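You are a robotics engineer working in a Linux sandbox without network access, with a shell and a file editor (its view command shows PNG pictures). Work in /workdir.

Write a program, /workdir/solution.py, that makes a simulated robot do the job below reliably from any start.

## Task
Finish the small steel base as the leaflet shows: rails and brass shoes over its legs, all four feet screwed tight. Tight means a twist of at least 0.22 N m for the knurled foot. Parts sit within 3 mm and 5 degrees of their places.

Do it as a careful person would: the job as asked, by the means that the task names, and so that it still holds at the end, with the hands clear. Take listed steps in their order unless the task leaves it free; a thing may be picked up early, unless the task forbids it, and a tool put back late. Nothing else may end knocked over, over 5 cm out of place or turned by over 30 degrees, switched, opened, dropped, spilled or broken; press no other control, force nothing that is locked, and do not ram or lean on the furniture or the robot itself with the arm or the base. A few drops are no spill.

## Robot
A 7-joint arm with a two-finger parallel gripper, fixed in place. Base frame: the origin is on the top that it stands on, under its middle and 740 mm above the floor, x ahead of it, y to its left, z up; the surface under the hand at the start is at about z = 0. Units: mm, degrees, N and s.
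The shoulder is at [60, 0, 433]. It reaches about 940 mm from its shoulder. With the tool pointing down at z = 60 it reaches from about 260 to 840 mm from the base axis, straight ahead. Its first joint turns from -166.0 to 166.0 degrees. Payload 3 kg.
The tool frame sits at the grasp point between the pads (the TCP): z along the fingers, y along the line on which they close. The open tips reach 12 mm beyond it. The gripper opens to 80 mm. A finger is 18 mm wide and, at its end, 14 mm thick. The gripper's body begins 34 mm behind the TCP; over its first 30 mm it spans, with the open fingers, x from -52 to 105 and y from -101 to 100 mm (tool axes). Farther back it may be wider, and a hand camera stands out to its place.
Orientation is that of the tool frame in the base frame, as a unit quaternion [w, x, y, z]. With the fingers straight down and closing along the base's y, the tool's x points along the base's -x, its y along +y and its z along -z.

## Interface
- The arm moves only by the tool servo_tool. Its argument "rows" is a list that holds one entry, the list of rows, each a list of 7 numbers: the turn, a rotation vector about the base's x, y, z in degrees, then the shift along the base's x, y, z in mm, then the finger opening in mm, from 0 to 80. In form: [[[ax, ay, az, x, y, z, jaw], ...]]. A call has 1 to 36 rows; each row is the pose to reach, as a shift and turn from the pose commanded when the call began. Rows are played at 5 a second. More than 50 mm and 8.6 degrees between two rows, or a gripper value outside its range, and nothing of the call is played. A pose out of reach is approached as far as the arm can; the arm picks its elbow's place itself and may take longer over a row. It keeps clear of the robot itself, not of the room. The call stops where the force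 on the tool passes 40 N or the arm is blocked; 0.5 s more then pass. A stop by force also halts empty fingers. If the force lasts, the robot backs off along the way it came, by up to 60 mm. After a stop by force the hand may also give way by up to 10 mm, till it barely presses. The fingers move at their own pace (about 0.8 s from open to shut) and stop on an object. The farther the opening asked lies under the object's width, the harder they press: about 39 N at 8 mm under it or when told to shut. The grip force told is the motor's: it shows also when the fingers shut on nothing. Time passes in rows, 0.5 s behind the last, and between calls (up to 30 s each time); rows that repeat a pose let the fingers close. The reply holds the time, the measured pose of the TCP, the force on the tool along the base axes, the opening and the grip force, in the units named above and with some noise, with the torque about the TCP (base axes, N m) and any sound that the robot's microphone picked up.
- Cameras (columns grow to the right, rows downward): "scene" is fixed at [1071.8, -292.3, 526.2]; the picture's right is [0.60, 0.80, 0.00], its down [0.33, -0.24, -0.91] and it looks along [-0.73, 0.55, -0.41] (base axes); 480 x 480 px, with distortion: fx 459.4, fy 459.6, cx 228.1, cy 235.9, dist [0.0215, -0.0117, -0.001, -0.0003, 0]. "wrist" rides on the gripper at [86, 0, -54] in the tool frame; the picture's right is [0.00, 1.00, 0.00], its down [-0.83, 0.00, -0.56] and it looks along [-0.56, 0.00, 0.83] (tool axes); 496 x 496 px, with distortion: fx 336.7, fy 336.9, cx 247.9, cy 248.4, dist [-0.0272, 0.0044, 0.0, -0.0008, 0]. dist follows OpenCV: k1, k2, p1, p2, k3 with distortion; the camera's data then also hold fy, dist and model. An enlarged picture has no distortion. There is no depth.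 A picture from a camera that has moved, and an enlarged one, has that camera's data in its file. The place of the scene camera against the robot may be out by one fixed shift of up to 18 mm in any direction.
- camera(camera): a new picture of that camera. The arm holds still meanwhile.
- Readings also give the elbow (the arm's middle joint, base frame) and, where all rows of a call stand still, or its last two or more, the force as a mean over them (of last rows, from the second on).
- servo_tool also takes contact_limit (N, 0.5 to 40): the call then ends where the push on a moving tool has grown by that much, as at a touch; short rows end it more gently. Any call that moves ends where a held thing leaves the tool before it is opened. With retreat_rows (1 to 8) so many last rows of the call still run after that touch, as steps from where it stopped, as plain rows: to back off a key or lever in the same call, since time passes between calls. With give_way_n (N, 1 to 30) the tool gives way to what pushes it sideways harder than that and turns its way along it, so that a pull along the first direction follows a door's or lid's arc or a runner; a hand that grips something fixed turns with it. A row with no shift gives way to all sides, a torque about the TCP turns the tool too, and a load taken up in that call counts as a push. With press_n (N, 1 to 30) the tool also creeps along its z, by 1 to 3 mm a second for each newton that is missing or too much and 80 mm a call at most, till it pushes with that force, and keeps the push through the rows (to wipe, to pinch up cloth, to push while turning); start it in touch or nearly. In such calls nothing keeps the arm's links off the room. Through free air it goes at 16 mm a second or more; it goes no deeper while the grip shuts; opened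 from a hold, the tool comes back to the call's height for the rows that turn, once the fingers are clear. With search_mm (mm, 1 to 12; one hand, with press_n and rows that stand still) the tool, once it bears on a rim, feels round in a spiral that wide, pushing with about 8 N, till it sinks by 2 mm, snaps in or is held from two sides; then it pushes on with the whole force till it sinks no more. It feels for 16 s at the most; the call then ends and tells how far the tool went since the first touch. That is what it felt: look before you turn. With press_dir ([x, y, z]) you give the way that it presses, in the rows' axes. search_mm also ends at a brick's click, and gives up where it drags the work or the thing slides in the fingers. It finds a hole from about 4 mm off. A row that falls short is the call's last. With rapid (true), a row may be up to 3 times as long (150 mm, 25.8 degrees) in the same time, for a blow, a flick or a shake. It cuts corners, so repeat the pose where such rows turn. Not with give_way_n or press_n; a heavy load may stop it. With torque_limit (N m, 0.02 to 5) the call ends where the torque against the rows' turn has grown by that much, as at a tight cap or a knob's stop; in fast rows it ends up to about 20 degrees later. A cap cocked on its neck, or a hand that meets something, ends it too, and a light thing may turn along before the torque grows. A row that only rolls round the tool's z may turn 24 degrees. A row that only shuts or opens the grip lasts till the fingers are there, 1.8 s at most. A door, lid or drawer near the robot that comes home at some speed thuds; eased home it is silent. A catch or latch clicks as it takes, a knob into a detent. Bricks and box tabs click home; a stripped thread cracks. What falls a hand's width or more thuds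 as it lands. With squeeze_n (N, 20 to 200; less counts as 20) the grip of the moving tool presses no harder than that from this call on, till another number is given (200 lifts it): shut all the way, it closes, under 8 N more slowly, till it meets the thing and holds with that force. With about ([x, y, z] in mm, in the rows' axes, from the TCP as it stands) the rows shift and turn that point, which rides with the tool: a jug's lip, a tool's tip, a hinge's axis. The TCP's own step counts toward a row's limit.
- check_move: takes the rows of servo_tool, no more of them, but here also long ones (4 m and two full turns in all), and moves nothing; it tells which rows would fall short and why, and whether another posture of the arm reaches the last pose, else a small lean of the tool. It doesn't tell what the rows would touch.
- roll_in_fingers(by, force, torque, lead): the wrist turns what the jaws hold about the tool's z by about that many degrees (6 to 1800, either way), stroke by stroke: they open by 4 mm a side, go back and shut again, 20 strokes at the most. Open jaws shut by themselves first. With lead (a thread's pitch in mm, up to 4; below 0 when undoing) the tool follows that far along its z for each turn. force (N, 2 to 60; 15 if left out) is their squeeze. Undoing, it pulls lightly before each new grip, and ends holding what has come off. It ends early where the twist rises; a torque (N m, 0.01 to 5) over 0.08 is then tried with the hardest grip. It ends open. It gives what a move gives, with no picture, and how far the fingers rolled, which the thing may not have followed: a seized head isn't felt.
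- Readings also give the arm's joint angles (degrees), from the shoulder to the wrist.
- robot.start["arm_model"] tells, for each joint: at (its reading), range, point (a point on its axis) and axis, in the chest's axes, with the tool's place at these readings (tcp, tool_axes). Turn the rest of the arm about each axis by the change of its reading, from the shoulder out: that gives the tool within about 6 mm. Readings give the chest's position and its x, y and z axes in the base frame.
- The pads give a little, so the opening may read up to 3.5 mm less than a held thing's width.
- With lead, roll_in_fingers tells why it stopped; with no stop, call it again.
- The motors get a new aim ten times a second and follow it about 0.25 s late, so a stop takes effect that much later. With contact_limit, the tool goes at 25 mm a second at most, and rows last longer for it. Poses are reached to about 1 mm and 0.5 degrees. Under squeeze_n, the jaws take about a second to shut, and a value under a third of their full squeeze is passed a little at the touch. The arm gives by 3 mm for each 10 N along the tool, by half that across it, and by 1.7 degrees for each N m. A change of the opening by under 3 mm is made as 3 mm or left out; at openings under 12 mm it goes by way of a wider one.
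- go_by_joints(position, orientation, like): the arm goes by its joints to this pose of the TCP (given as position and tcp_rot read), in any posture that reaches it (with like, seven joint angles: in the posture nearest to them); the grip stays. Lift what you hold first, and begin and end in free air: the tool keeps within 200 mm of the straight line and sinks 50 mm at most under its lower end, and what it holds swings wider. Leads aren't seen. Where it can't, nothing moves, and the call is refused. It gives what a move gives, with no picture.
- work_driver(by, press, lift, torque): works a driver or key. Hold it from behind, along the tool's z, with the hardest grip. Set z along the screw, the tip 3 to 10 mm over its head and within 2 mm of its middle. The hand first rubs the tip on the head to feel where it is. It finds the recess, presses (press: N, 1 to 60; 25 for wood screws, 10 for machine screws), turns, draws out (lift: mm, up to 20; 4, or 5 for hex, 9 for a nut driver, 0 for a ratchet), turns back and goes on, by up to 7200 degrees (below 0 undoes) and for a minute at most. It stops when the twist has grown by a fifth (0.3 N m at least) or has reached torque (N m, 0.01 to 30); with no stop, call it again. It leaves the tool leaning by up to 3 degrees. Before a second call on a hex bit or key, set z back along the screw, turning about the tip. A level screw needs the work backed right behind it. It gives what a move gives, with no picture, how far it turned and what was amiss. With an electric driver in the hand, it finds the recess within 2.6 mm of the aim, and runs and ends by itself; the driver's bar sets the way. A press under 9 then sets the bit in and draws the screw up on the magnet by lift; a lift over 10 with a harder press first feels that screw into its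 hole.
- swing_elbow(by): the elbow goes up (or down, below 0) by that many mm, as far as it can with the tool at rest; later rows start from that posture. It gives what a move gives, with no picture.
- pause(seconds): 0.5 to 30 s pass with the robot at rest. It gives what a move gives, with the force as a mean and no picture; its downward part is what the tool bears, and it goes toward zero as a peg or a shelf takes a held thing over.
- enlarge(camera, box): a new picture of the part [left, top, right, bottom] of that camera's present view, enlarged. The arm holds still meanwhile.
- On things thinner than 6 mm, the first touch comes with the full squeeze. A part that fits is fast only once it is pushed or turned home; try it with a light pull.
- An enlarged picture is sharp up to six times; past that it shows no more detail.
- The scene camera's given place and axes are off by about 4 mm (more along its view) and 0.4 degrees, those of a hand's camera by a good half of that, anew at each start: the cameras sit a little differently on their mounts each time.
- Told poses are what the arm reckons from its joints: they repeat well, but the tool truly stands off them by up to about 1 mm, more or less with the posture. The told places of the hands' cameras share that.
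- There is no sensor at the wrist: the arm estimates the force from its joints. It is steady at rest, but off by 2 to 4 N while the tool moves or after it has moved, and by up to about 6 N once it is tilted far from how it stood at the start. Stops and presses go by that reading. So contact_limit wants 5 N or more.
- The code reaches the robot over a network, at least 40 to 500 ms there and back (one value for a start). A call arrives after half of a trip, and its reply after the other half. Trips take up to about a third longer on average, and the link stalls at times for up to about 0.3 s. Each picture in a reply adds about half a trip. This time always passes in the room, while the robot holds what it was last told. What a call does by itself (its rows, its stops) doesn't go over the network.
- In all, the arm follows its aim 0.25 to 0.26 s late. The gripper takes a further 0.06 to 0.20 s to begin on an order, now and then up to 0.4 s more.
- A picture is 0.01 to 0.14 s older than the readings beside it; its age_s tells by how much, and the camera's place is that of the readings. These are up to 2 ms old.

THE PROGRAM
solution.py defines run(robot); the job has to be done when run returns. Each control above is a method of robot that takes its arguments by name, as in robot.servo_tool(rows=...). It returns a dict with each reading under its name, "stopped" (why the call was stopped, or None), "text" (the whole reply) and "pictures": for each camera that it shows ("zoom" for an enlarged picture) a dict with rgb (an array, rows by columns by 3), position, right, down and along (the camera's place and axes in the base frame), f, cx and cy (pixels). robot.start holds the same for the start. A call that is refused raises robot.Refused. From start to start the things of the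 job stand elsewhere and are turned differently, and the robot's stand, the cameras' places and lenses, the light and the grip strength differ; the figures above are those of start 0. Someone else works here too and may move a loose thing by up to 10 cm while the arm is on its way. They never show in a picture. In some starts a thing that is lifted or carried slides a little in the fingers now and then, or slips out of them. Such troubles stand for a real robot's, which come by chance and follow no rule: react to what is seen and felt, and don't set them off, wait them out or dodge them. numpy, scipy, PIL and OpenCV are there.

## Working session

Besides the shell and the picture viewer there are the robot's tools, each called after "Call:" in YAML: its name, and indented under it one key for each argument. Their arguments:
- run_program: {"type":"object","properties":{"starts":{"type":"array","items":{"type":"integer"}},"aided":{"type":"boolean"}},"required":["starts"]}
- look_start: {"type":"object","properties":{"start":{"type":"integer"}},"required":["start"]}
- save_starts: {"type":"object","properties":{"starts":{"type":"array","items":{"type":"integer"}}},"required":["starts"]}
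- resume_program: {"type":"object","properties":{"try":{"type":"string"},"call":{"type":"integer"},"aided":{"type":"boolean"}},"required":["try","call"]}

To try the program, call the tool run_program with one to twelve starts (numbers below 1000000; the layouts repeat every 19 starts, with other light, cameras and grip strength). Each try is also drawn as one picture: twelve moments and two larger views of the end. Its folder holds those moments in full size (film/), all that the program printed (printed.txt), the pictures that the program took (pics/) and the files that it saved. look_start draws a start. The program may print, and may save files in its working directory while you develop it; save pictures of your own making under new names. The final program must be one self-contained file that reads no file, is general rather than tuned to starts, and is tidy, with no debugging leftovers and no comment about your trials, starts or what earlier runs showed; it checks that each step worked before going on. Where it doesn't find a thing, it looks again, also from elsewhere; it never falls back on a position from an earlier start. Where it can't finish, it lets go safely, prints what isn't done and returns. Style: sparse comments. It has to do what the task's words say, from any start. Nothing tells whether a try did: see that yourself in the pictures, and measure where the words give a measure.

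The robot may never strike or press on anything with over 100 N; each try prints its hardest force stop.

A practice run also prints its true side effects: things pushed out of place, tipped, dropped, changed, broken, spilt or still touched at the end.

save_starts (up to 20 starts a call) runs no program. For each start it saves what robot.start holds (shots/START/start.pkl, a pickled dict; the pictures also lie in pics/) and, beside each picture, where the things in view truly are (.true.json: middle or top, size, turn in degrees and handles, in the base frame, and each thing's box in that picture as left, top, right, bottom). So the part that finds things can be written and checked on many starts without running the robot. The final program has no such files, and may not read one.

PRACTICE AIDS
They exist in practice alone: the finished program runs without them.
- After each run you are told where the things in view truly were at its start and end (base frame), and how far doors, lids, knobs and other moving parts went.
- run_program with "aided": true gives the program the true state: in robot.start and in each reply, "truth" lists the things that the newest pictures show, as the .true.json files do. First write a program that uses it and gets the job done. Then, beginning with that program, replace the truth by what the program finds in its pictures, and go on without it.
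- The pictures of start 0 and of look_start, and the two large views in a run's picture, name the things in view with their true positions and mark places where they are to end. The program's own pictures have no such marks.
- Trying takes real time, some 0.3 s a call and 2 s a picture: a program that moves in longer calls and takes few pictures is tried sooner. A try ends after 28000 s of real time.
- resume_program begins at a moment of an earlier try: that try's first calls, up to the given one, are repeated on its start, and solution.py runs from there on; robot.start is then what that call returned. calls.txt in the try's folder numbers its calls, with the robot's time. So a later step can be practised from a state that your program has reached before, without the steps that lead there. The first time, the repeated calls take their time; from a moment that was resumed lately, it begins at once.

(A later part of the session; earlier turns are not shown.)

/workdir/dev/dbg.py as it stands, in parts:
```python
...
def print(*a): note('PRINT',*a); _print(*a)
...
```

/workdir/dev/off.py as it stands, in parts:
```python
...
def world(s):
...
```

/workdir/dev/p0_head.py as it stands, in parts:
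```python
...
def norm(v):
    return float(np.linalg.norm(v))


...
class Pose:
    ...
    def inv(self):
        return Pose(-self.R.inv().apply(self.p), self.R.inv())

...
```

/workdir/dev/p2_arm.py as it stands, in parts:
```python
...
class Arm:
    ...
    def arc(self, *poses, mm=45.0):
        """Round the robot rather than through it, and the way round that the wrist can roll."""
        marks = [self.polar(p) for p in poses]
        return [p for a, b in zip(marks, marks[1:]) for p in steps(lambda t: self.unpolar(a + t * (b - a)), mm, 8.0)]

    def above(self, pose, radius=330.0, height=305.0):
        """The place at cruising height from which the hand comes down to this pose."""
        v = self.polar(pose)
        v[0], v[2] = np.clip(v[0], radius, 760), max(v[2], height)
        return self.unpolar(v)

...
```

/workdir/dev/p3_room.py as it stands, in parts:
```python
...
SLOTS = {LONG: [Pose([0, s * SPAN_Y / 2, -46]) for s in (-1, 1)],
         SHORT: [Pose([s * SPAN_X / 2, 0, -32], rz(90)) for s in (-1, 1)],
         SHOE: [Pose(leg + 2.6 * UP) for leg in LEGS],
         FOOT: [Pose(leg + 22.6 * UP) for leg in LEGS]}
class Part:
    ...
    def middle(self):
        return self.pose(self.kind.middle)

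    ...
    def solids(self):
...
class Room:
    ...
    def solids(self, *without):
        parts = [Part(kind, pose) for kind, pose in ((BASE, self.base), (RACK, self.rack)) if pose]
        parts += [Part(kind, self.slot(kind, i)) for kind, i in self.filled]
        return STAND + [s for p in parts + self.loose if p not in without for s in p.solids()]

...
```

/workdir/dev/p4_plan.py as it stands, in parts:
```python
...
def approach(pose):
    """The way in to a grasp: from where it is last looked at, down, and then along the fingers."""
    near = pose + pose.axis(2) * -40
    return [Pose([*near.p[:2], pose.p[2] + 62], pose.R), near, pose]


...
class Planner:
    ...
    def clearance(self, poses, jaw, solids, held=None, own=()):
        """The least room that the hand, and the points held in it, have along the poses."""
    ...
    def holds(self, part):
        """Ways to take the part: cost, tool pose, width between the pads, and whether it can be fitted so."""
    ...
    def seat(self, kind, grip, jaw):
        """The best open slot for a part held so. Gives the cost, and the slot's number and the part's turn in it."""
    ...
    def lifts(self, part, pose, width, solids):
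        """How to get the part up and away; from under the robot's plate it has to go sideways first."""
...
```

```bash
    def sight(self, kind, point, R, twice=True):
        """Measures a hole with the hand turned by R: from two sides, so that errors of the camera's place cancel."""
        solids, camera = self.room.solids(self.held), self.eyes.expected(spin(R))
        held = self.held and Part(self.held.kind, self.grip.inv())
        rim, skin, options = point + circle(10, z=1.5, n=8)[0], held and held.skin(14), []
        for u, v in itertools.product((0, -0.3, 0.3, -0.55, 0.55), (-0.55, -0.35, -0.15, 0.05)):
            ray = camera.axes @ [u, v, 1] / norm([u, v, 1])
            for distance in (130, 160, 195, 240) if slant(-ray) < 56 else ():
                pose = Pose(point - ray * distance - camera.eye, R)
                near = fingers(self.arm.opening, pose) + (Part(held.kind, pose * held.pose).solids() if held else [])
                if (self.arm.spare(pose) > 5 and not hidden(pose.p + camera.eye, rim, near, 2).any()
                        and not hidden(pose.p + camera.eye, rim + UP * 2, solids, 0).any()
                        and self.planner.clearance([pose], self.arm.opening, solids, skin) > 15):
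                    options.append((distance / 8 + slant(-ray) / 3 + 10 * abs(u), ray, pose))
                    break
        lines = []
        while options and len(lines) < 1 + twice:
            option = min(options, key=lambda o: o[0] + sum(2 * max(28 - np.degrees(norm(o[1] - r)), 0) for _, r in lines))
            options = [o for o in options if norm(o[1] - option[1]) > 0.25]
            self.go(option[2])
            found = self.eyes.hole(kind, point, 8) or (None if lines else self.eyes.hole(kind, point, 30))
            if found:
                point = found[0]
                lines.append((found[1].eye, (point - found[1].eye) / norm(point - found[1].eye)))
        if not lines:
            raise Trouble("the leg's top wasn't found")
        across = [np.eye(3) - np.outer(ray, ray) for _, ray in lines]
        return np.linalg.solve(sum(across) + 0.001 * np.eye(3), sum(a @ eye for a, (eye, _) in zip(across, lines)) + 0.001 * point)

    def check_grip(self):
        """Looks at how the part lies in the fingers now."""
        part, arm = self.held, self.arm
        if arm.opening < 20:
            raise Trouble(f"the {part.kind.name} isn't in the fingers")
        held = self.grip.inv()
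        view = self.eyes.wide() if part.kind in RAILS else self.eyes.zoom((arm.at * held)([0, 0, -17]), 36)
        slack = (3, 1.5, 3, 1.5, 3, 1) if part.kind is not FOOT else (3, 3, 3, 3, 3, 0)
        slips = [Pose([x, 0, z], ry(pitch)) for x, z, pitch in ((0, 0, 0), (4, 0, 0), (-4, 0, 0), (0, 4, 0))]
        wild = [Pose([x, 0, z], ry(pitch)) for x in (0, -8, 8) for z in (0, 7)
                for pitch in ((0, -5, 5, -12, 12, -22, 22) if part.kind in RAILS else (0, -14, 14, -28, 28, -42, 42))]
        best = (0, None)
        for guesses, enough in ((slips, 0.88), (wild, 0.72)):
            for n, slip in enumerate(guesses):
                pose, share = fit([view], part.kind.outline, arm.at * slip * held, slack, (3, 1.5, 0.8, 0.5))
                best = max(best, (share - 0.02 * bool(n), pose), key=lambda b: b[0])
            if best[0] > enough:
                note('grip', round(best[0], 2), (arm.at.inv() * best[1]).p - held.p, round(slant((arm.at * held).R.inv().apply(best[1].axis(2))), 1))  # DBG
                part.pose, self.grip = best[1], best[1].inv() * arm.at
                return
        note('grip lost', round(best[0], 2))  # DBG
        raise Trouble(f"the {part.kind.name} wasn't made out in the fingers")

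    def pick(self, grasp):
        arm, room, part = self.arm, self.room, grasp.part
        note('PICK', part.kind.name, part.middle.round(0), round(part.lean), 'grip', grasp.grip.p.round(0), 'tilt', round(slant(-(part.pose * grasp.grip).axis(2))), 'jaw', grasp.jaw, 'lifts', len(grasp.lifts))  # DBG
        planned = part.pose * grasp.grip
        way = approach(planned)
        over = arm.above(way[0])
        if not arm.can_follow(arm.arc(arm.goal, arm.above(arm.goal), over)[2::3] + arm.arc(over, way[0]) + way
                              + [m * planned for m in grasp.lifts]):
            note('refused')  # DBG
            self.planner.refused.append(planned)
            return False
        self.go(way[0], jaw=grasp.jaw)
        view = self.eyes.wide()
        for other in room.loose:
            skin = other.skin(12)
            if other is not part and gap(planned(finger_skin(grasp.jaw)), other.solids()) < 12 and view.shows(skin).mean() > 0.3:
                room.locate(other, view)
        if room.locate(part, view, 5.0) < 0.7:
            raise Trouble(f"the {part.kind.name} isn't where it was")
        pose = min((p for _, p, _, _ in self.planner.holds(part)), key=lambda p: norm(p.p - planned.p) + angle(p.R, planned.R))
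        if self.planner.clearance(approach(pose)[1:], grasp.jaw, room.solids(part)) < 3.8:
            note('no room')  # DBG
            return False
        way = approach(pose)
        if arm.feel(*way[1:], limit=7) and norm(arm.at.p - pose.p) > 2.5 and arm.feel(pose, limit=6):
            if norm(arm.at.p - pose.p) > 3:
                self.planner.refused.append(planned)
                arm.move(way[1], way[0], mm=15)
                raise Trouble(f"the fingers met something on the way to the {part.kind.name}")
        arm.grip(0)
        note('shut', arm.opening)  # DBG
        if not -5 < arm.opening - part.kind.size[1] < 2.5:
            arm.grip(grasp.jaw)
            arm.move(way[1], way[0], mm=15)
            raise Trouble(f"the fingers missed the {part.kind.name}")
        self.held, self.grip = part, part.pose.inv() * arm.at
        arm.move(*(m * pose for m in grasp.lifts), mm=18, deg=4, rest=2)
        self.check_grip()
        return True

    def let_go(self):
        self.arm.grip(round(self.arm.opening + 12))
        self.held = None
        self.arm.move(self.arm.goal + UP * 85, mm=18, rest=3)

    def set_down(self, lean, **wishes):
        part = self.held
        pose = self.planner.berth(part, self.grip, lean, **wishes) or self.planner.berth(part, self.grip, lean, handy=False)
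        if pose is None:
            raise Trouble(f"there is no room to put the {part.kind.name} down")
        note('SET DOWN', lean, pose.p.round(0))  # DBG
        self.go(pose + UP * 60, rest=2)
        self.arm.move(pose + UP * 18, mm=15)
        self.arm.feel(pose + UP * -2, limit=5)
        if self.arm.at.p[2] > pose.p[2] + 8:
            self.arm.feel(pose + UP * -2, limit=6)
        part.pose = self.arm.at * self.grip.inv()
        if lean == TIPPING:
            part.pose = part.kind.lying(part.middle, bearing(part.pose.axis(2)), *part.kind.rests[1])
        self.let_go()

    def sink(self, seat, entry):
        """Lowers the held part from just over the leg to its seat. Tells whether it got there."""
        arm, goal = self.arm, seat * self.grip + UP * -1.0
        for attempt in range(5):
            height = arm.at.p[2] - goal.p[2] - 1
            arm.feel(goal, limit=6 if height > entry - 5 else 10)
            height = arm.at.p[2] - goal.p[2] - 1
            note('sink', round(height, 1), 'of', entry, (arm.at.p - goal.p)[:2])  # DBG
            if height < 2.0:
                return True
            if attempt in (0, 2):
                t = np.linspace(0, 1, 34)
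                centre = goal + UP * (height - 0.5)
                arm.play([centre + rz(1200 * s).apply([2.8 * np.sin(np.pi * s), 0, 0]) for s in t], may_stop=True)
        return False

    def install(self):
        part, kind, arm, room = self.held, self.held.kind, self.arm, self.room
        loose = THREAD if kind is FOOT else 0.0
        for _ in range(3):
            found = self.planner.seat(kind, self.grip, kind.size[1] + 10)
            if not found:
                raise Trouble(f"the {kind.name} can't be fitted as it lies in the fingers")
            i, turn = found[1]
            slot = SLOTS[kind][i] * spin(rz(turn))
            R = (room.base * slot * self.grip).R
            if kind in RAILS:
                ends = [slot([s * (kind.size[0] / 2 - 28), 0, 0]) * [1, 1, 0] for s in np.array([1, -1]) * np.sign(self.grip.axis(0)[0])]
                first = self.sight(RING, room.base(ends[0]), R)
                pairs = [(ends[0], first), (ends[1], self.sight(RING, room.base(ends[1]) - room.base(ends[0]) + first, R, False))]
            else:
                mark, own = (RING, LEGS[i]) if kind is SHOE else (BORE, SLOTS[SHOE][i].p)
                pairs = [(own, self.sight(mark, room.base(own), R))]
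            note('SLOT', i, turn, [(seen - room.base(own)).round(1) for own, seen in pairs])  # DBG
            moved = norm(pairs[0][1] - room.base(pairs[0][0]))
            if not self.fix_base(pairs):
                raise Trouble("the legs aren't where they were")
            if moved > 5 and kind is SHOE:
                mark, own = max(self.marks(), key=lambda m: -abs(norm(m[1] - LEGS[i]) - SPAN_Y))
                self.fix_base(pairs + [(own, self.sight(mark, room.base(own), R, False))])
                self.fix_base(pairs)
            seat = room.base * slot
            self.go((seat + UP * (ENTRY[kind] + 22)) * self.grip)
            self.check_grip()
            if kind is FOOT:
                seat = Pose(seat.p, Rot.align_vectors([UP], [part.pose.axis(2)])[0] * part.pose.R)
            arm.move((seat + UP * (ENTRY[kind] + 4)) * self.grip, mm=5, deg=1.5, rest=2)
            note('over', (seat.inv() * arm.at * self.grip.inv()).p, round(wrap((arm.at * self.grip.inv()).yaw - seat.yaw), 2))  # DBG
            if self.sink(seat + UP * loose, ENTRY[kind] - loose):
                self.check_grip()
                if part.pose.p[2] - seat.p[2] < loose + 3.5 and part.lean < (2 if kind in RAILS else 8):
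                    self.let_go()
                    room.loose.remove(part)
                    if not self.seated(kind, i):
                        raise Trouble(f"the {kind.name} wasn't seen in its place")
                    return
            arm.move(arm.goal + UP * (seat.p[2] + ENTRY[kind] + 25 - (arm.at * self.grip.inv()).p[2]), mm=5, rest=2)
            self.check_grip()
        raise Trouble(f"the {kind.name} didn't go onto its leg")

    def height(self, kind, i):
        """Looks from where the hand is at how far over its slot a part sits. None where it isn't seen there."""
        slot = self.room.slot(kind, i)
        view = self.eyes.zoom(Part(kind, slot).skin(30), 14)
        solids = [s for s in self.room.solids() if s.middle[2] + s.extent[2] > slot.p[2] + 1]
        fits = [fit([view], kind.outline, slot + UP * z, (0.6, 0.6, 3, 0.3, 0.3, 1.5), (3, 1.5, 0.8, 0.5), solids)
                for z in ((0, 3, 6, 10) if kind is FOOT else (0,))]
        pose, share = max(fits, key=lambda f: f[1])
        note('height', kind.name, i, round(share, 2), pose.p - slot.p)  # DBG
        return pose.p[2] - slot.p[2] if share > 0.68 and norm((pose.p - slot.p)[:2]) < 3 else None

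    def seated(self, kind, i):
        height = self.height(kind, i)
        if height is not None and height < (THREAD + 7 if kind is FOOT else 3):
            self.room.filled.add((kind, i))
        return (kind, i) in self.room.filled

    def over_slot(self, kind, i, roll=0):
        slot = self.room.slot(kind, i)
        yaw = bearing(slot.p - self.arm.shoulder) + roll
        return Pose(slot.p + UP * (170 if kind in RAILS else 55), tool(yaw))

    def screw(self, i):
        """Turns a foot that stands in its leg till it is down and tight."""
        arm, room, firm = self.arm, self.room, False
        for attempt in range(9):
            self.go(self.over_slot(FOOT, i), jaw=52)
            height = self.height(FOOT, i)
            if height is None:
                room.filled.discard((FOOT, i))
                raise Trouble("the foot wasn't seen in its leg")
            if firm and height < 1.6:
                self.tight.add(i)
                return
            grasp = Pose(room.slot(FOOT, i).p + UP * (height - 5), arm.goal.R)
            arm.move(grasp + UP * 25, mm=15)
            if arm.feel(grasp, limit=7) and arm.at.p[2] > grasp.p[2] + 3 and arm.feel(grasp, limit=7):
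                raise Trouble("the fingers met something on the way to the foot")
            if firm:
                self.roll(by=-540, lead=-LEAD)
                arm.grip(52)
            firm = self.roll(by=1800, lead=LEAD, torque=TORQUE) and self.roll(by=90, lead=LEAD, torque=TORQUE)
            arm.move(arm.goal + UP * 45, mm=15, jaw=52)
        raise Trouble("a foot didn't get tight")

    def roll(self, **how):
        """Tells whether the twist rose to the torque asked for."""
        reply = self.robot.roll_in_fingers(force=15, **how)
        stopped = self.arm.read(reply)
        self.arm.goal, self.arm.jaw = self.arm.at, 52
        note('roll', reply.get('fingers rolled'), stopped, reply.get('sound'), self.arm.at.p)  # DBG
        return "rose to the torque" in (stopped or "")

    def make_way(self, kind):
        """No part of the kind can be taken and fitted as it lies: moves one of them, or what is in its way."""
        planner, parts = self.planner, sorted(self.room.parts(kind), key=lambda p: norm(p.middle - self.arm.shoulder))

        def shift(part, lean, **wishes):
            found = planner.grasp(part, False, suits=lambda grip: planner.berth(part, grip, lean, **wishes))
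            if found and self.pick(found[1]):
                self.set_down(lean, **wishes)
                self.survey(kind)
            return found

        def rest(part):
            return min((tilt for tilt, _ in part.kind.rests), key=lambda tilt: abs(tilt - part.lean))

        for part in parts:
            if rest(part) == 180 and (shift(part, TIPPING) or shift(part, 180, handy=False, away_from=part)):
                return
            if rest(part) < 180 and shift(part, rest(part)):
                return
        for part in parts if kind in RAILS else ():
            found = planner.drag(part)
            if found:
                self.drag(part, *found)
                return self.survey(kind)
        for part in parts:
            near = sorted((gap(part.skin(), p.solids(), 150), n) for n, p in enumerate(self.room.loose) if p is not part)
            near = [self.room.loose[n] for distance, n in near[:3] if distance < 150]
            for other in sorted(near, key=lambda p: not planner.grasp(part, False, without=[p])):
                if shift(other, rest(other), away_from=part, handy=False):
                    return
        planner.refused.clear()
        raise Trouble(f"no way was found to take the {kind.name}")

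    def drag(self, part, pose, shift):
        arm = self.arm
        note('DRAG', part.middle.round(0), 'tilt', round(slant(-pose.axis(2))), 'spare', round(arm.spare(pose)), shift.round(0))  # DBG
        self.go(pose + UP * 50, jaw=50)
        before = part.pose
        if self.room.locate(part, self.eyes.wide(), 5.0) < 0.7:
            raise Trouble(f"the {part.kind.name} isn't where it was")
        pose = pose + (part.pose.p - before.p)
        arm.move(pose + UP * 12, mm=12)
        for _ in range(3):
            if not arm.feel(pose + UP * -2.5, limit=6) or arm.at.p[2] < pose.p[2] + 2.5:
                break
        else:
            raise Trouble(f"the fingers met something on the way to the {part.kind.name}")
        pressed = Pose([*pose.p[:2], arm.at.p[2] - 2.5], pose.R)
        note('pressed', arm.at.p - pose.p)  # DBG
        arm.move(pressed, pressed + shift, mm=6, rest=1)
        arm.move(arm.goal + UP * 70, mm=18)
        part.pose = part.pose + shift

    def advance(self, kind):
        """One step towards having all parts of the kind in place."""
        if self.room.missing(kind) > 0:
            self.survey(kind)
        if not self.room.parts(kind):
            raise Trouble(f"no loose {kind.name} was found")
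        grasps = [g for g in map(self.planner.grasp, self.room.parts(kind)) if g]
        if not grasps:
            self.make_way(kind)
        elif self.pick(min(grasps, key=lambda g: g[0])[1]):
            self.install()

    def empty_hand(self):
        """Puts down what is still held, and raises the hand clear."""
        arm = self.arm
        arm.play([arm.goal] * 2, may_stop=True)
        if self.held and arm.opening < 20:
            self.room.loose.remove(self.held)
            self.held = None
        arm.move(arm.goal + UP * np.clip(250 - arm.goal.p[2], 0, 80 if arm.spare(arm.goal + UP * 80) > 0 else 25), mm=8, may_stop=True)
        if self.held:
            self.held.pose = arm.at * self.grip.inv()
            held = self.grip.inv()
            leans = [tilt for tilt, _ in self.held.kind.rests]
            self.set_down(min(leans, key=lambda lean: abs(lean - slant(tool(0).apply(held.axis(2))))), handy=False)

    def recover(self, kind):
        """After trouble: empties the hand and takes stock of the base, its slots and the loose parts."""
        self.empty_hand()
        self.find_base()
        self.survey()
        if self.room.missing(kind) > 0:
            for i in self.room.open_slots(kind):
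                self.go(self.over_slot(kind, i), jaw=80)
                self.seated(kind, i)

    def work(self):
        room = self.room
        self.find_base()
        rings = room.base(LEGS)
        self.eyes.calibrate(min(rings, key=lambda r: abs(norm((r - self.arm.shoulder)[:2]) - 500)), self.go)
        self.find_base()
        self.survey(*SLOTS)
        note('FOUND', [(p.kind.name[:5], *p.middle.round().astype(int).tolist(), round(p.lean)) for p in room.loose])  # DBG
        for kind in SLOTS:
            troubled = False
            for _ in range(12 + 3 * len(SLOTS[kind])):
                standing = [i for k, i in room.filled if k is FOOT and i not in self.tight]
                if not standing and not room.open_slots(kind):
                    break
                try:
                    if troubled:
                        self.recover(kind)
                    troubled = False
                    if standing:
                        self.screw(standing[0])
                    elif room.open_slots(kind):
                        self.advance(kind)
                except (Trouble, self.robot.Refused) as trouble:
                    print(f"{trouble}; looking again")
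                    troubled = True
            if room.open_slots(kind):
                return

    def finish(self):
        try:
            self.empty_hand()
            self.go(self.arm.above(self.arm.goal, height=380), jaw=80, rest=1)
        except (Trouble, self.robot.Refused) as trouble:
            print(f"while clearing the hand: {trouble}")
        left = [f"{len(self.room.open_slots(kind))} x {kind.name} not fitted" for kind in SLOTS if self.room.open_slots(kind)]
        left += [f"{4 - len(self.tight)} x foot not screwed tight"] * (len(self.tight) < 4)
        print("Not done: " + ", ".join(left) if left else "The base is finished.")


def run(robot):
    job = Job(robot)
    try:
        job.work()
    except (Trouble, robot.Refused) as trouble:
        print(trouble)
    finally:
        job.finish()
E
cat > dbg.py <<'E'


import pickle as _pk, time as _time
np.set_printoptions(suppress=True,linewidth=250,precision=2)
_LOG=[];_CALLS=[];_NOTES=[]
def note(*a): _NOTES.append(f"{SPY.n} t={SPY.last['t']:.0f} c={_time.process_time():.0f} "+' '.join(map(str,a)))
_print=print
def print(*a): note('PRINT',*a); _print(*a)
class _Spy:
    def __init__(s,r): s.r=r; s.start=r.start; s.Refused=r.Refused; s.n=0; s.last=r.start; s.truth={}
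    def __getattr__(s,name):
        f=getattr(s.r,name)
        def g(**kw):
            rep=f(**kw); s.n+=1
            if 'position' in rep: s.last=rep
            for p in rep.get('pictures',{}).values():
                _LOG.append(dict(p,rgb=cv2.imencode('.jpg',p['rgb'],[1,97])[1],n=s.n,tag='wide' if name=='camera' else 'zoom',truth=rep.get('truth'),tcp=s.last['position'],quat=s.last['tcp_rot'],opening=s.last['opening']))
            if rep.get('stopped') and 'as much as was asked' not in rep['stopped'] and name=='servo_tool': note('STOPPED',rep['stopped'])
            if any(k.startswith(('sound','heard')) for k in rep): note('SOUND',[(k,v) for k,v in rep.items() if k.startswith(('sound','heard'))])
            _CALLS.append(f"{s.n} {name} { {k:v for k,v in kw.items() if k!='rows'} } rows={len(kw['rows'][0]) if 'rows' in kw else ''} | "+' ; '.join(l for l in rep['text'].split('\n') if not l.startswith(('chest','elbow','joints allow'))))
            return rep
        return g
_run=run
def run(robot):
    global SPY
    SPY=_Spy(robot); t0=_time.time()
    try: _run(SPY)
    finally:
        note('real',round(_time.time()-t0))
        _pk.dump(_LOG,open('log.pkl','wb')); open('spy.txt','w').write('\n'.join(_CALLS)); open('notes.txt','w').write('\n'.join(_NOTES)+'\n')
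E
cat > full.sh <<'E'
#!/bin/bash
cd /workdir/dev; ./mk.sh p0_head.py p1_vision.py p2_arm.py p3_room.py p4_plan.py p5_job.py "$@"
E
chmod +x full.sh; ./full.sh
cat > off.py <<'E'
# offline planner test on true layouts
from ds import *
import maps,sys,time
g=lib('p0_head.py','p1_vision.py','p2_arm.py','p3_room.py','p4_plan.py','p5_job.py'); g['note']=lambda *a:None; globals().update(g)
np.set_printoptions(suppress=True,linewidth=200,precision=0)
class R:
    def __init__(s,n): s.start=pickle.load(open(f'/workdir/shots/{n}/start.pkl','rb'))
def world(s):
    job=Job(R(s)); room=job.room; b=BASES[s]; room.base=Pose([b[0],b[1],140],rz(b[2])); room.rack=room.base*Pose([215,-165,-121])
    ij=np.stack(np.meshgrid(np.arange(361),np.arange(361)),-1)*5+room.CORNER; q=room.base.inv()(np.c_[ij.reshape(-1,2),np.zeros(361*361)]).reshape(361,361,3)
    room.table=(q[...,1]>-420)&(q[...,1]<300)&(np.abs(q[...,0])<650)&~((q[...,1]>153)&(q[...,0]<-90))
    for t in maps.truth(s):
        K={'long':LONG,'shor':SHORT,'bras':SHOE,'knur':FOOT}.get(t['name'][:4])
        if K:
            tilt=t['tilt']; P=Pose(t['centre'],rz(t['yaw'])*ry(tilt))*Pose([0,0,K.size[2]/2])
            p=Part(K,P)
            if all(norm(p.middle-o.middle)>10 for o in room.loose): room.loose.append(p)
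    return job
if __name__=='__main__':
  for s in map(int,sys.argv[1:]):
    job=world(s); room=job.room; pl=job.planner; out=[]
    for K in SLOTS:
        n=0
        while room.parts(K) and room.open_slots(K) and n<8:
            n+=1; t0=time.time(); gs=[x for x in map(pl.grasp,room.parts(K)) if x]
            if gs:
                c,G=min(gs,key=lambda x:x[0]); i=pl.seat(K,G.grip,K.size[1]+10)[1][0]; room.filled.add((K,i)); room.loose.remove(G.part)
                out.append(f"{K.name[:2]}{c:.0f}/t{slant(-(G.part.pose*G.grip).axis(2)):.0f}{'j%d'%(G.jaw-K.size[1]) if G.jaw-K.size[1]<13 else ''}{'L' if len(G.lifts)>1 else ''}"+(f"[{time.time()-t0:.0f}s]" if time.time()-t0>4 else ''))
            else:
                def pick(G): job.held,job.grip=G.part,G.grip; return True
                def set_down(lean,**w):
                    p=job.held; T=pl.berth(p,job.grip,lean,**w); p.pose=T*job.grip.inv(); job.held=None
                    if lean==TIPPING: p.pose=p.kind.lying(p.middle,bearing(p.pose.axis(2)),*p.kind.rests[1])
                    out.append(f"MOVE {p.kind.name[:2]} {lean} {p.middle}")
                def drag(p,pose,shift): p.pose=p.pose+shift*.9; out.append(f"DRAG t{slant(-pose.axis(2)):.0f} sp{job.arm.spare(pose):.0f} {shift}")
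                job.pick,job.set_down,job.drag,job.survey=pick,set_down,drag,lambda *k:None
                try: job.make_way(K); out.append(f"[{time.time()-t0:.0f}s]")
                except Trouble as e: out.append(f"FAIL {K.name} {[p.middle for p in room.parts(K)]}"); break
    print(s,' '.join(out),flush=True)
E
nproc; seq 0 18 | timeout 550 xargs -P $(nproc) -n1 python3 off.py 2>&1 | sort -n | tail -40
```

```text
2
0 lo14/t10L[11s] lo18/t10L[5s] sh0/t10 sh1/t10 br0/t0 br1/t0 br11/t24 MOVE fo 0 [400. 126.  27.] [2s] MOVE fo 0 [387.  50.  27.] [1s] FAIL brass shoe [array([246., 240.,  17.])] fo0/t0 fo0/t0 fo1/t0 fo11/t12
1 lo4/t10 lo5/t10 sh2/t10 DRAG t0 sp130 [-45. -54.   0.] [7s] sh2/t10 br1/t0 br1/t0 br3/t0 br9/t12 fo2/t0 fo12/t12 fo16/t35 FAIL foot [array([255., -42.,  32.])]
2 lo16/t10L[12s] lo18/t10L[5s] sh1/t10 MOVE sh 0 [527. 473.   7.] [3s] sh24/t20 br6/t12 br7/t12 br12/t0j9 br16/t35 fo0/t0 fo4/t0 fo5/t0 fo18/t35
3 lo14/t10L[10s] lo14/t10L[5s] sh1/t10 sh2/t10 br0/t0 br1/t0 br1/t0 br18/t12 fo0/t0 fo1/t0 fo12/t0 FAIL foot [array([179., 225.,  28.])]
4 lo6/t10 lo12/t10j9 MOVE sh 0 [ 317. -207.    7.] [2s] sh2/t10 MOVE sh 0 [ 337. -193.    7.] [5s] sh19/t30 br1/t0 br2/t0 MOVE fo 0 [598. 294.  27.] [2s] br22/t45 MOVE fo 0 [598. 319.  27.] [1s] MOVE fo 0 [598. 319.  27.] [1s] MOVE fo 0 [598. 319.  27.] [1s] MOVE fo 0 [598. 319.  27.] [1s] fo0/t0 fo1/t0 fo10/t0 fo5/t12
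5 lo2/t10 lo15/t10 sh3/t10 sh14/t0 br0/t0 br20/t24 br9/t0 MOVE fo 0 [662.  37.  27.] [2s] MOVE fo 0 [662.  37.  27.] [1s] MOVE fo 0 [662.  37.  27.] [1s] MOVE fo 0 [662.  37.  27.] [1s] MOVE fo 0 [662.  37.  27.] [1s] fo0/t0 fo1/t0 fo5/t0 FAIL foot [array([215.,  41.,  28.])]
6 lo2/t10 MOVE br 0 [592. 342.  17.] [1s] MOVE br 0 [592. 342.  17.] [1s] MOVE br 0 [592. 342.  17.] [1s] MOVE br 0 [592. 342.  17.] [1s] MOVE br 0 [592. 342.  17.] [1s] MOVE br 0 [592. 342.  17.] [1s] MOVE br 0 [592. 342.  17.] [1s] sh2/t10 DRAG t0 sp160 [-49. -49.   0.] [5s] sh3/t10 br0/t0 br1/t0 br11/t24 br12/t24 fo2/t0 fo11/t12 fo15/t24 fo18/t35
7 lo2/t10 DRAG t18 sp2 [-66. -61.   0.] [3s] lo3/t10 sh6/t20 MOVE sh 0 [468. -83.   7.] [3s] sh15/t0 br5/t0 br11/t24 br25/t24 MOVE fo 0 [439. 419.  27.] [1s] br32/t55 fo0/t0 fo0/t0 MOVE fo 108 [401. -74.  18.] [13s] fo34/t45 FAIL foot [array([231., 119.,  28.])]
8 lo5/t10 lo7/t10 sh2/t10 DRAG t0 sp92 [-45. -54.   0.] [5s] sh2/t10 br12/t12 br30/t35j9 br16/t12 MOVE fo 0 [405. 286.  27.] [2s] MOVE fo 0 [405. 286.  27.] [2s] MOVE fo 0 [405. 286.  27.] [2s] MOVE fo 0 [405. 286.  27.] [2s] MOVE fo 0 [405. 286.  27.] [2s] fo0/t0 fo6/t0 fo13/t12 FAIL foot [array([273.,  85.,  30.])]
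9 lo21/t10L[4s] MOVE lo 0 [170. 350.   7.] [2s] lo11/t30 sh13/t0 MOVE sh 0 [622. 420.   7.] [2s] sh7/t0 br1/t0 br7/t12 br8/t12 MOVE fo 0 [465.  88.  27.] [1s] MOVE fo 0 [465.  88.  27.] [1s] MOVE fo 0 [465.  88.  27.] [1s] MOVE fo 0 [465.  88.  27.] [1s] MOVE fo 0 [465.  88.  27.] [1s] fo0/t0 fo0/t0 fo0/t0 fo5/t0
10 lo6/t10 MOVE lo 0 [664. 405.   7.] [4s] lo6/t10 sh3/t10 br1/t0 br0/t0 br2/t0 MOVE fo 0 [280. 275.  27.] [2s] br24/t35 fo0/t0 fo1/t0 fo13/t24 fo19/t24
11 lo16/t30L MOVE lo 0 [157. 321.   7.] [12s] lo14/t40 sh1/t10 sh12/t0 br0/t0 br1/t0 br7/t12 MOVE fo 0 [422.  67.  27.] [1s] br12/t24 fo0/t0 fo1/t0 fo5/t0 fo10/t0
12 lo8/t10 DRAG t10 sp17 [-27. -13.   0.] [1s] lo9/t10 sh3/t10 MOVE sh 0 [456. -93.   7.] [6s] sh15/t0 br1/t0 br7/t12 br8/t12 MOVE fo 0 [538. 446.  27.] [1s] MOVE fo 0 [339. 322.  27.] [1s] MOVE fo 0 [339. 322.  27.] [1s] MOVE fo 0 [339. 322.  27.] [1s] MOVE fo 0 [339. 322.  27.] [1s] fo0/t0 fo0/t0 fo16/t35 fo18/t24
13 lo10/t30 DRAG t10 sp5 [-68. -15.   0.] [3s] lo2/t10 sh3/t10 MOVE sh 0 [ 265. -287.    7.] [4s] sh18/t0 br1/t0 br2/t0 br6/t12 MOVE fo 0 [495. 135.  27.] [1s] MOVE fo 0 [495. 135.  27.] [1s] MOVE fo 0 [495. 135.  27.] [1s] MOVE fo 0 [495. 135.  27.] [1s] MOVE fo 0 [495. 135.  27.] [1s] fo0/t0 fo0/t0 fo24/t55 FAIL foot [array([293., -61.,  17.])]
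14 lo2/t10 DRAG t10 sp17 [-22. -20.   0.] [1s] lo8/t10 sh3/t10 DRAG t0 sp106 [-50. -49.   0.] [5s] sh3/t10 br1/t0 br7/t12 MOVE fo 0 [235. 282.  27.] [2s] MOVE fo 0 [235. 307.  27.] [1s] MOVE fo 0 [373. 427.  27.] [2s] MOVE fo 0 [373. 427.  27.] [2s] MOVE fo 0 [373. 427.  27.] [2s] MOVE fo 0 [373. 427.  27.] [2s] fo0/t0 fo0/t0 fo0/t0 fo18/t12
15 MOVE lo 0 [-18. 340.   7.] [12s] lo9/t20 MOVE lo 0 [162. 350.   7.] [7s] lo11/t30 sh1/t10 sh6/t0 br4/t0 br6/t0 br11/t24 br12/t0j9 fo0/t0 fo1/t0 fo1/t0 fo14/t0
16 lo2/t10 MOVE lo 0 [ 538. -532.    7.] [3s] lo2/t10 sh7/t10 sh13/t30 br1/t0 br2/t0 br13/t24 FAIL brass shoe [array([ 460., -343.,   17.])] fo4/t0 fo6/t12 fo15/t35 FAIL foot [array([ 302., -104.,   17.])]
17 lo2/t10 FAIL long walnut rail [array([819., 345.,   7.])] sh2/t10 DRAG t0 sp144 [-52. -47.   0.] [4s] sh3/t10 br0/t0 br1/t0 br3/t0 MOVE fo 0 [394. 281.  27.] [1s] MOVE fo 0 [394. 281.  27.] [1s] MOVE fo 0 [394. 281.  27.] [1s] MOVE fo 0 [394. 281.  27.] [1s] MOVE fo 0 [394. 281.  27.] [1s] fo0/t0 fo5/t12 fo15/t35 FAIL foot [array([321.,  96.,  17.])]
18 lo3/t10 DRAG t18 sp16 [-57. -40.   0.] [2s] lo4/t10 sh3/t10 FAIL short maple rail [array([407.,  21.,   7.])] br0/t0 MOVE fo 0 [347. 402.  27.] [2s] MOVE fo 0 [271. 296.  27.] [2s] MOVE fo 0 [271. 296.  27.] [2s] MOVE fo 0 [271. 296.  27.] [2s] MOVE fo 0 [271. 296.  27.] [2s] MOVE fo 0 [271. 296.  27.] [2s] MOVE fo 0 [271. 296.  27.] [2s] fo0/t0 fo0/t0 fo0/t0
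```

```bash
cd /workdir/dev
cat > why.py <<'E'
from off import *
import collections
def why(s,xy,stage):
    job=world(s); room=job.room; pl=job.planner; arm=job.arm
    part=min(room.loose,key=lambda p:norm(p.middle[:2]-xy))
    for K in list(SLOTS)[:stage]:
        room.filled|={(K,i) for i in range(len(SLOTS[K]))}; room.loose=[p for p in room.loose if p.kind is not K]
    room.loose=[part]
    C=collections.Counter(); solids=room.solids(part); best=-99
    for c,pose,w,fits in pl.holds(part):
        way=approach(pose)
        if min(map(arm.spare,way))<0: C['reach%d'%int(np.argmin(list(map(arm.spare,way))))]+=1; continue
        r=pl.clearance(way[::-1],w+9,solids,own=part.solids()); best=max(best,r)
        if r<4.5: C['hand']+=1; continue
        if pl.clearance(arm.arc(arm.above(way[0]),way[0]),w+9,solids)<4.5: C['arc']+=1; continue
        if not pl.lifts(part,pose,w,solids): C['lift']+=1; continue
        if not fits: C['reloc']+=1; continue
        if not pl.seat(part.kind,part.pose.inv()*pose,w+10): C['seat']+=1; continue
        C['ok']+=1
    print(s,part.kind.name,part.middle,round(part.lean),'stage',stage,dict(C),'best room',round(best,1))
if __name__=='__main__':
  for a in ((1,(255,-42),3),(3,(179,225),3),(5,(215,41),3),(7,(231,119),3),(8,(273,85),3),(13,(293,-61),3),(16,(302,-104),3),(17,(321,96),3),(0,(246,240),2),(0,(246,240),0),(16,(460,-343),2),(18,(407,21),1),(18,(407,21),0),(14,(165,119),2),(18,(175,90),3),(18,(177,188),2)): why(*a)
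E
python3 why.py
```

```text
1 foot [255. -42.  32.] 0 stage 3 {'reach0': 141, 'reach2': 9, 'hand': 41, 'ok': 1} best room 5.2
3 foot [179. 225.  28.] 0 stage 3 {'reach0': 104, 'hand': 76, 'reach2': 12} best room -5.6
5 foot [215.  41.  28.] 0 stage 3 {'reach0': 156, 'hand': 29, 'reach2': 7} best room 3.0
7 foot [231. 119.  28.] 0 stage 3 {'reach0': 131, 'hand': 47, 'reach2': 13, 'arc': 1} best room 5.9
8 foot [273.  85.  30.] 6 stage 3 {'reach0': 123, 'hand': 55, 'reach2': 14} best room 3.3
13 foot [293. -61.  17.] 96 stage 3 {'reach0': 9, 'reach2': 2, 'hand': 5} best room -5.9
16 foot [ 302. -104.   17.] 96 stage 3 {'reach0': 7, 'hand': 9} best room -3.7
17 foot [321.  96.  17.] 96 stage 3 {'reach0': 8, 'reach2': 2, 'hand': 6} best room -3.2
0 brass shoe [246. 240.  17.] 0 stage 2 {'hand': 28, 'reach0': 4} best room -5.8
0 brass shoe [246. 240.  17.] 0 stage 0 {'hand': 23, 'reach0': 4, 'ok': 5} best room 11.7
16 brass shoe [ 460. -343.   17.] 0 stage 2 {'hand': 22, 'lift': 2, 'reach0': 6, 'reach2': 2} best room 9.2
18 short maple rail [407.  21.   7.] 0 stage 1 {'hand': 165, 'reloc': 24, 'ok': 25, 'lift': 2} best room 15.9
18 short maple rail [407.  21.   7.] 0 stage 0 {'hand': 162, 'reloc': 26, 'ok': 27, 'lift': 1} best room 15.9
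14 brass shoe [165. 119.  17.] 0 stage 2 {'reach0': 27, 'hand': 5} best room -8.8
18 foot [296. 271.  28.] 0 stage 3 {'ok': 133, 'hand': 26, 'reach0': 19, 'reach2': 14} best room 29.0
18 foot [296. 271.  28.] 0 stage 2 {'ok': 134, 'hand': 25, 'reach0': 19, 'reach2': 14} best room 29.0
```

```bash
cd /workdir; ls; ls dev; wc -l dev/p*.py
```

```text
__pycache__
dev
pics
runs
shots
solution.py
start0
a.png
b.png
dbg.py
ds.py
e1.py
e2.py
e3.py
e4.py
e_lib.py
full.sh
m_scene0.png
m_scene12.png
m_wrist0.png
m_wrist12.png
maps.py
mk.sh
mont.py
off.py
old_p1.py
old_p2.py
old_p3.py
p0_head.py
p1_vision.py
p2_arm.py
p3_room.py
p4_plan.py
p5_job.py
sheet.py
t.py
v0.py
why.py
x0.py
x1.py
  118 dev/p0_head.py
  324 dev/p1_vision.py
  212 dev/p2_arm.py
  151 dev/p3_room.py
  208 dev/p4_plan.py
  453 dev/p5_job.py
 1466 total
```

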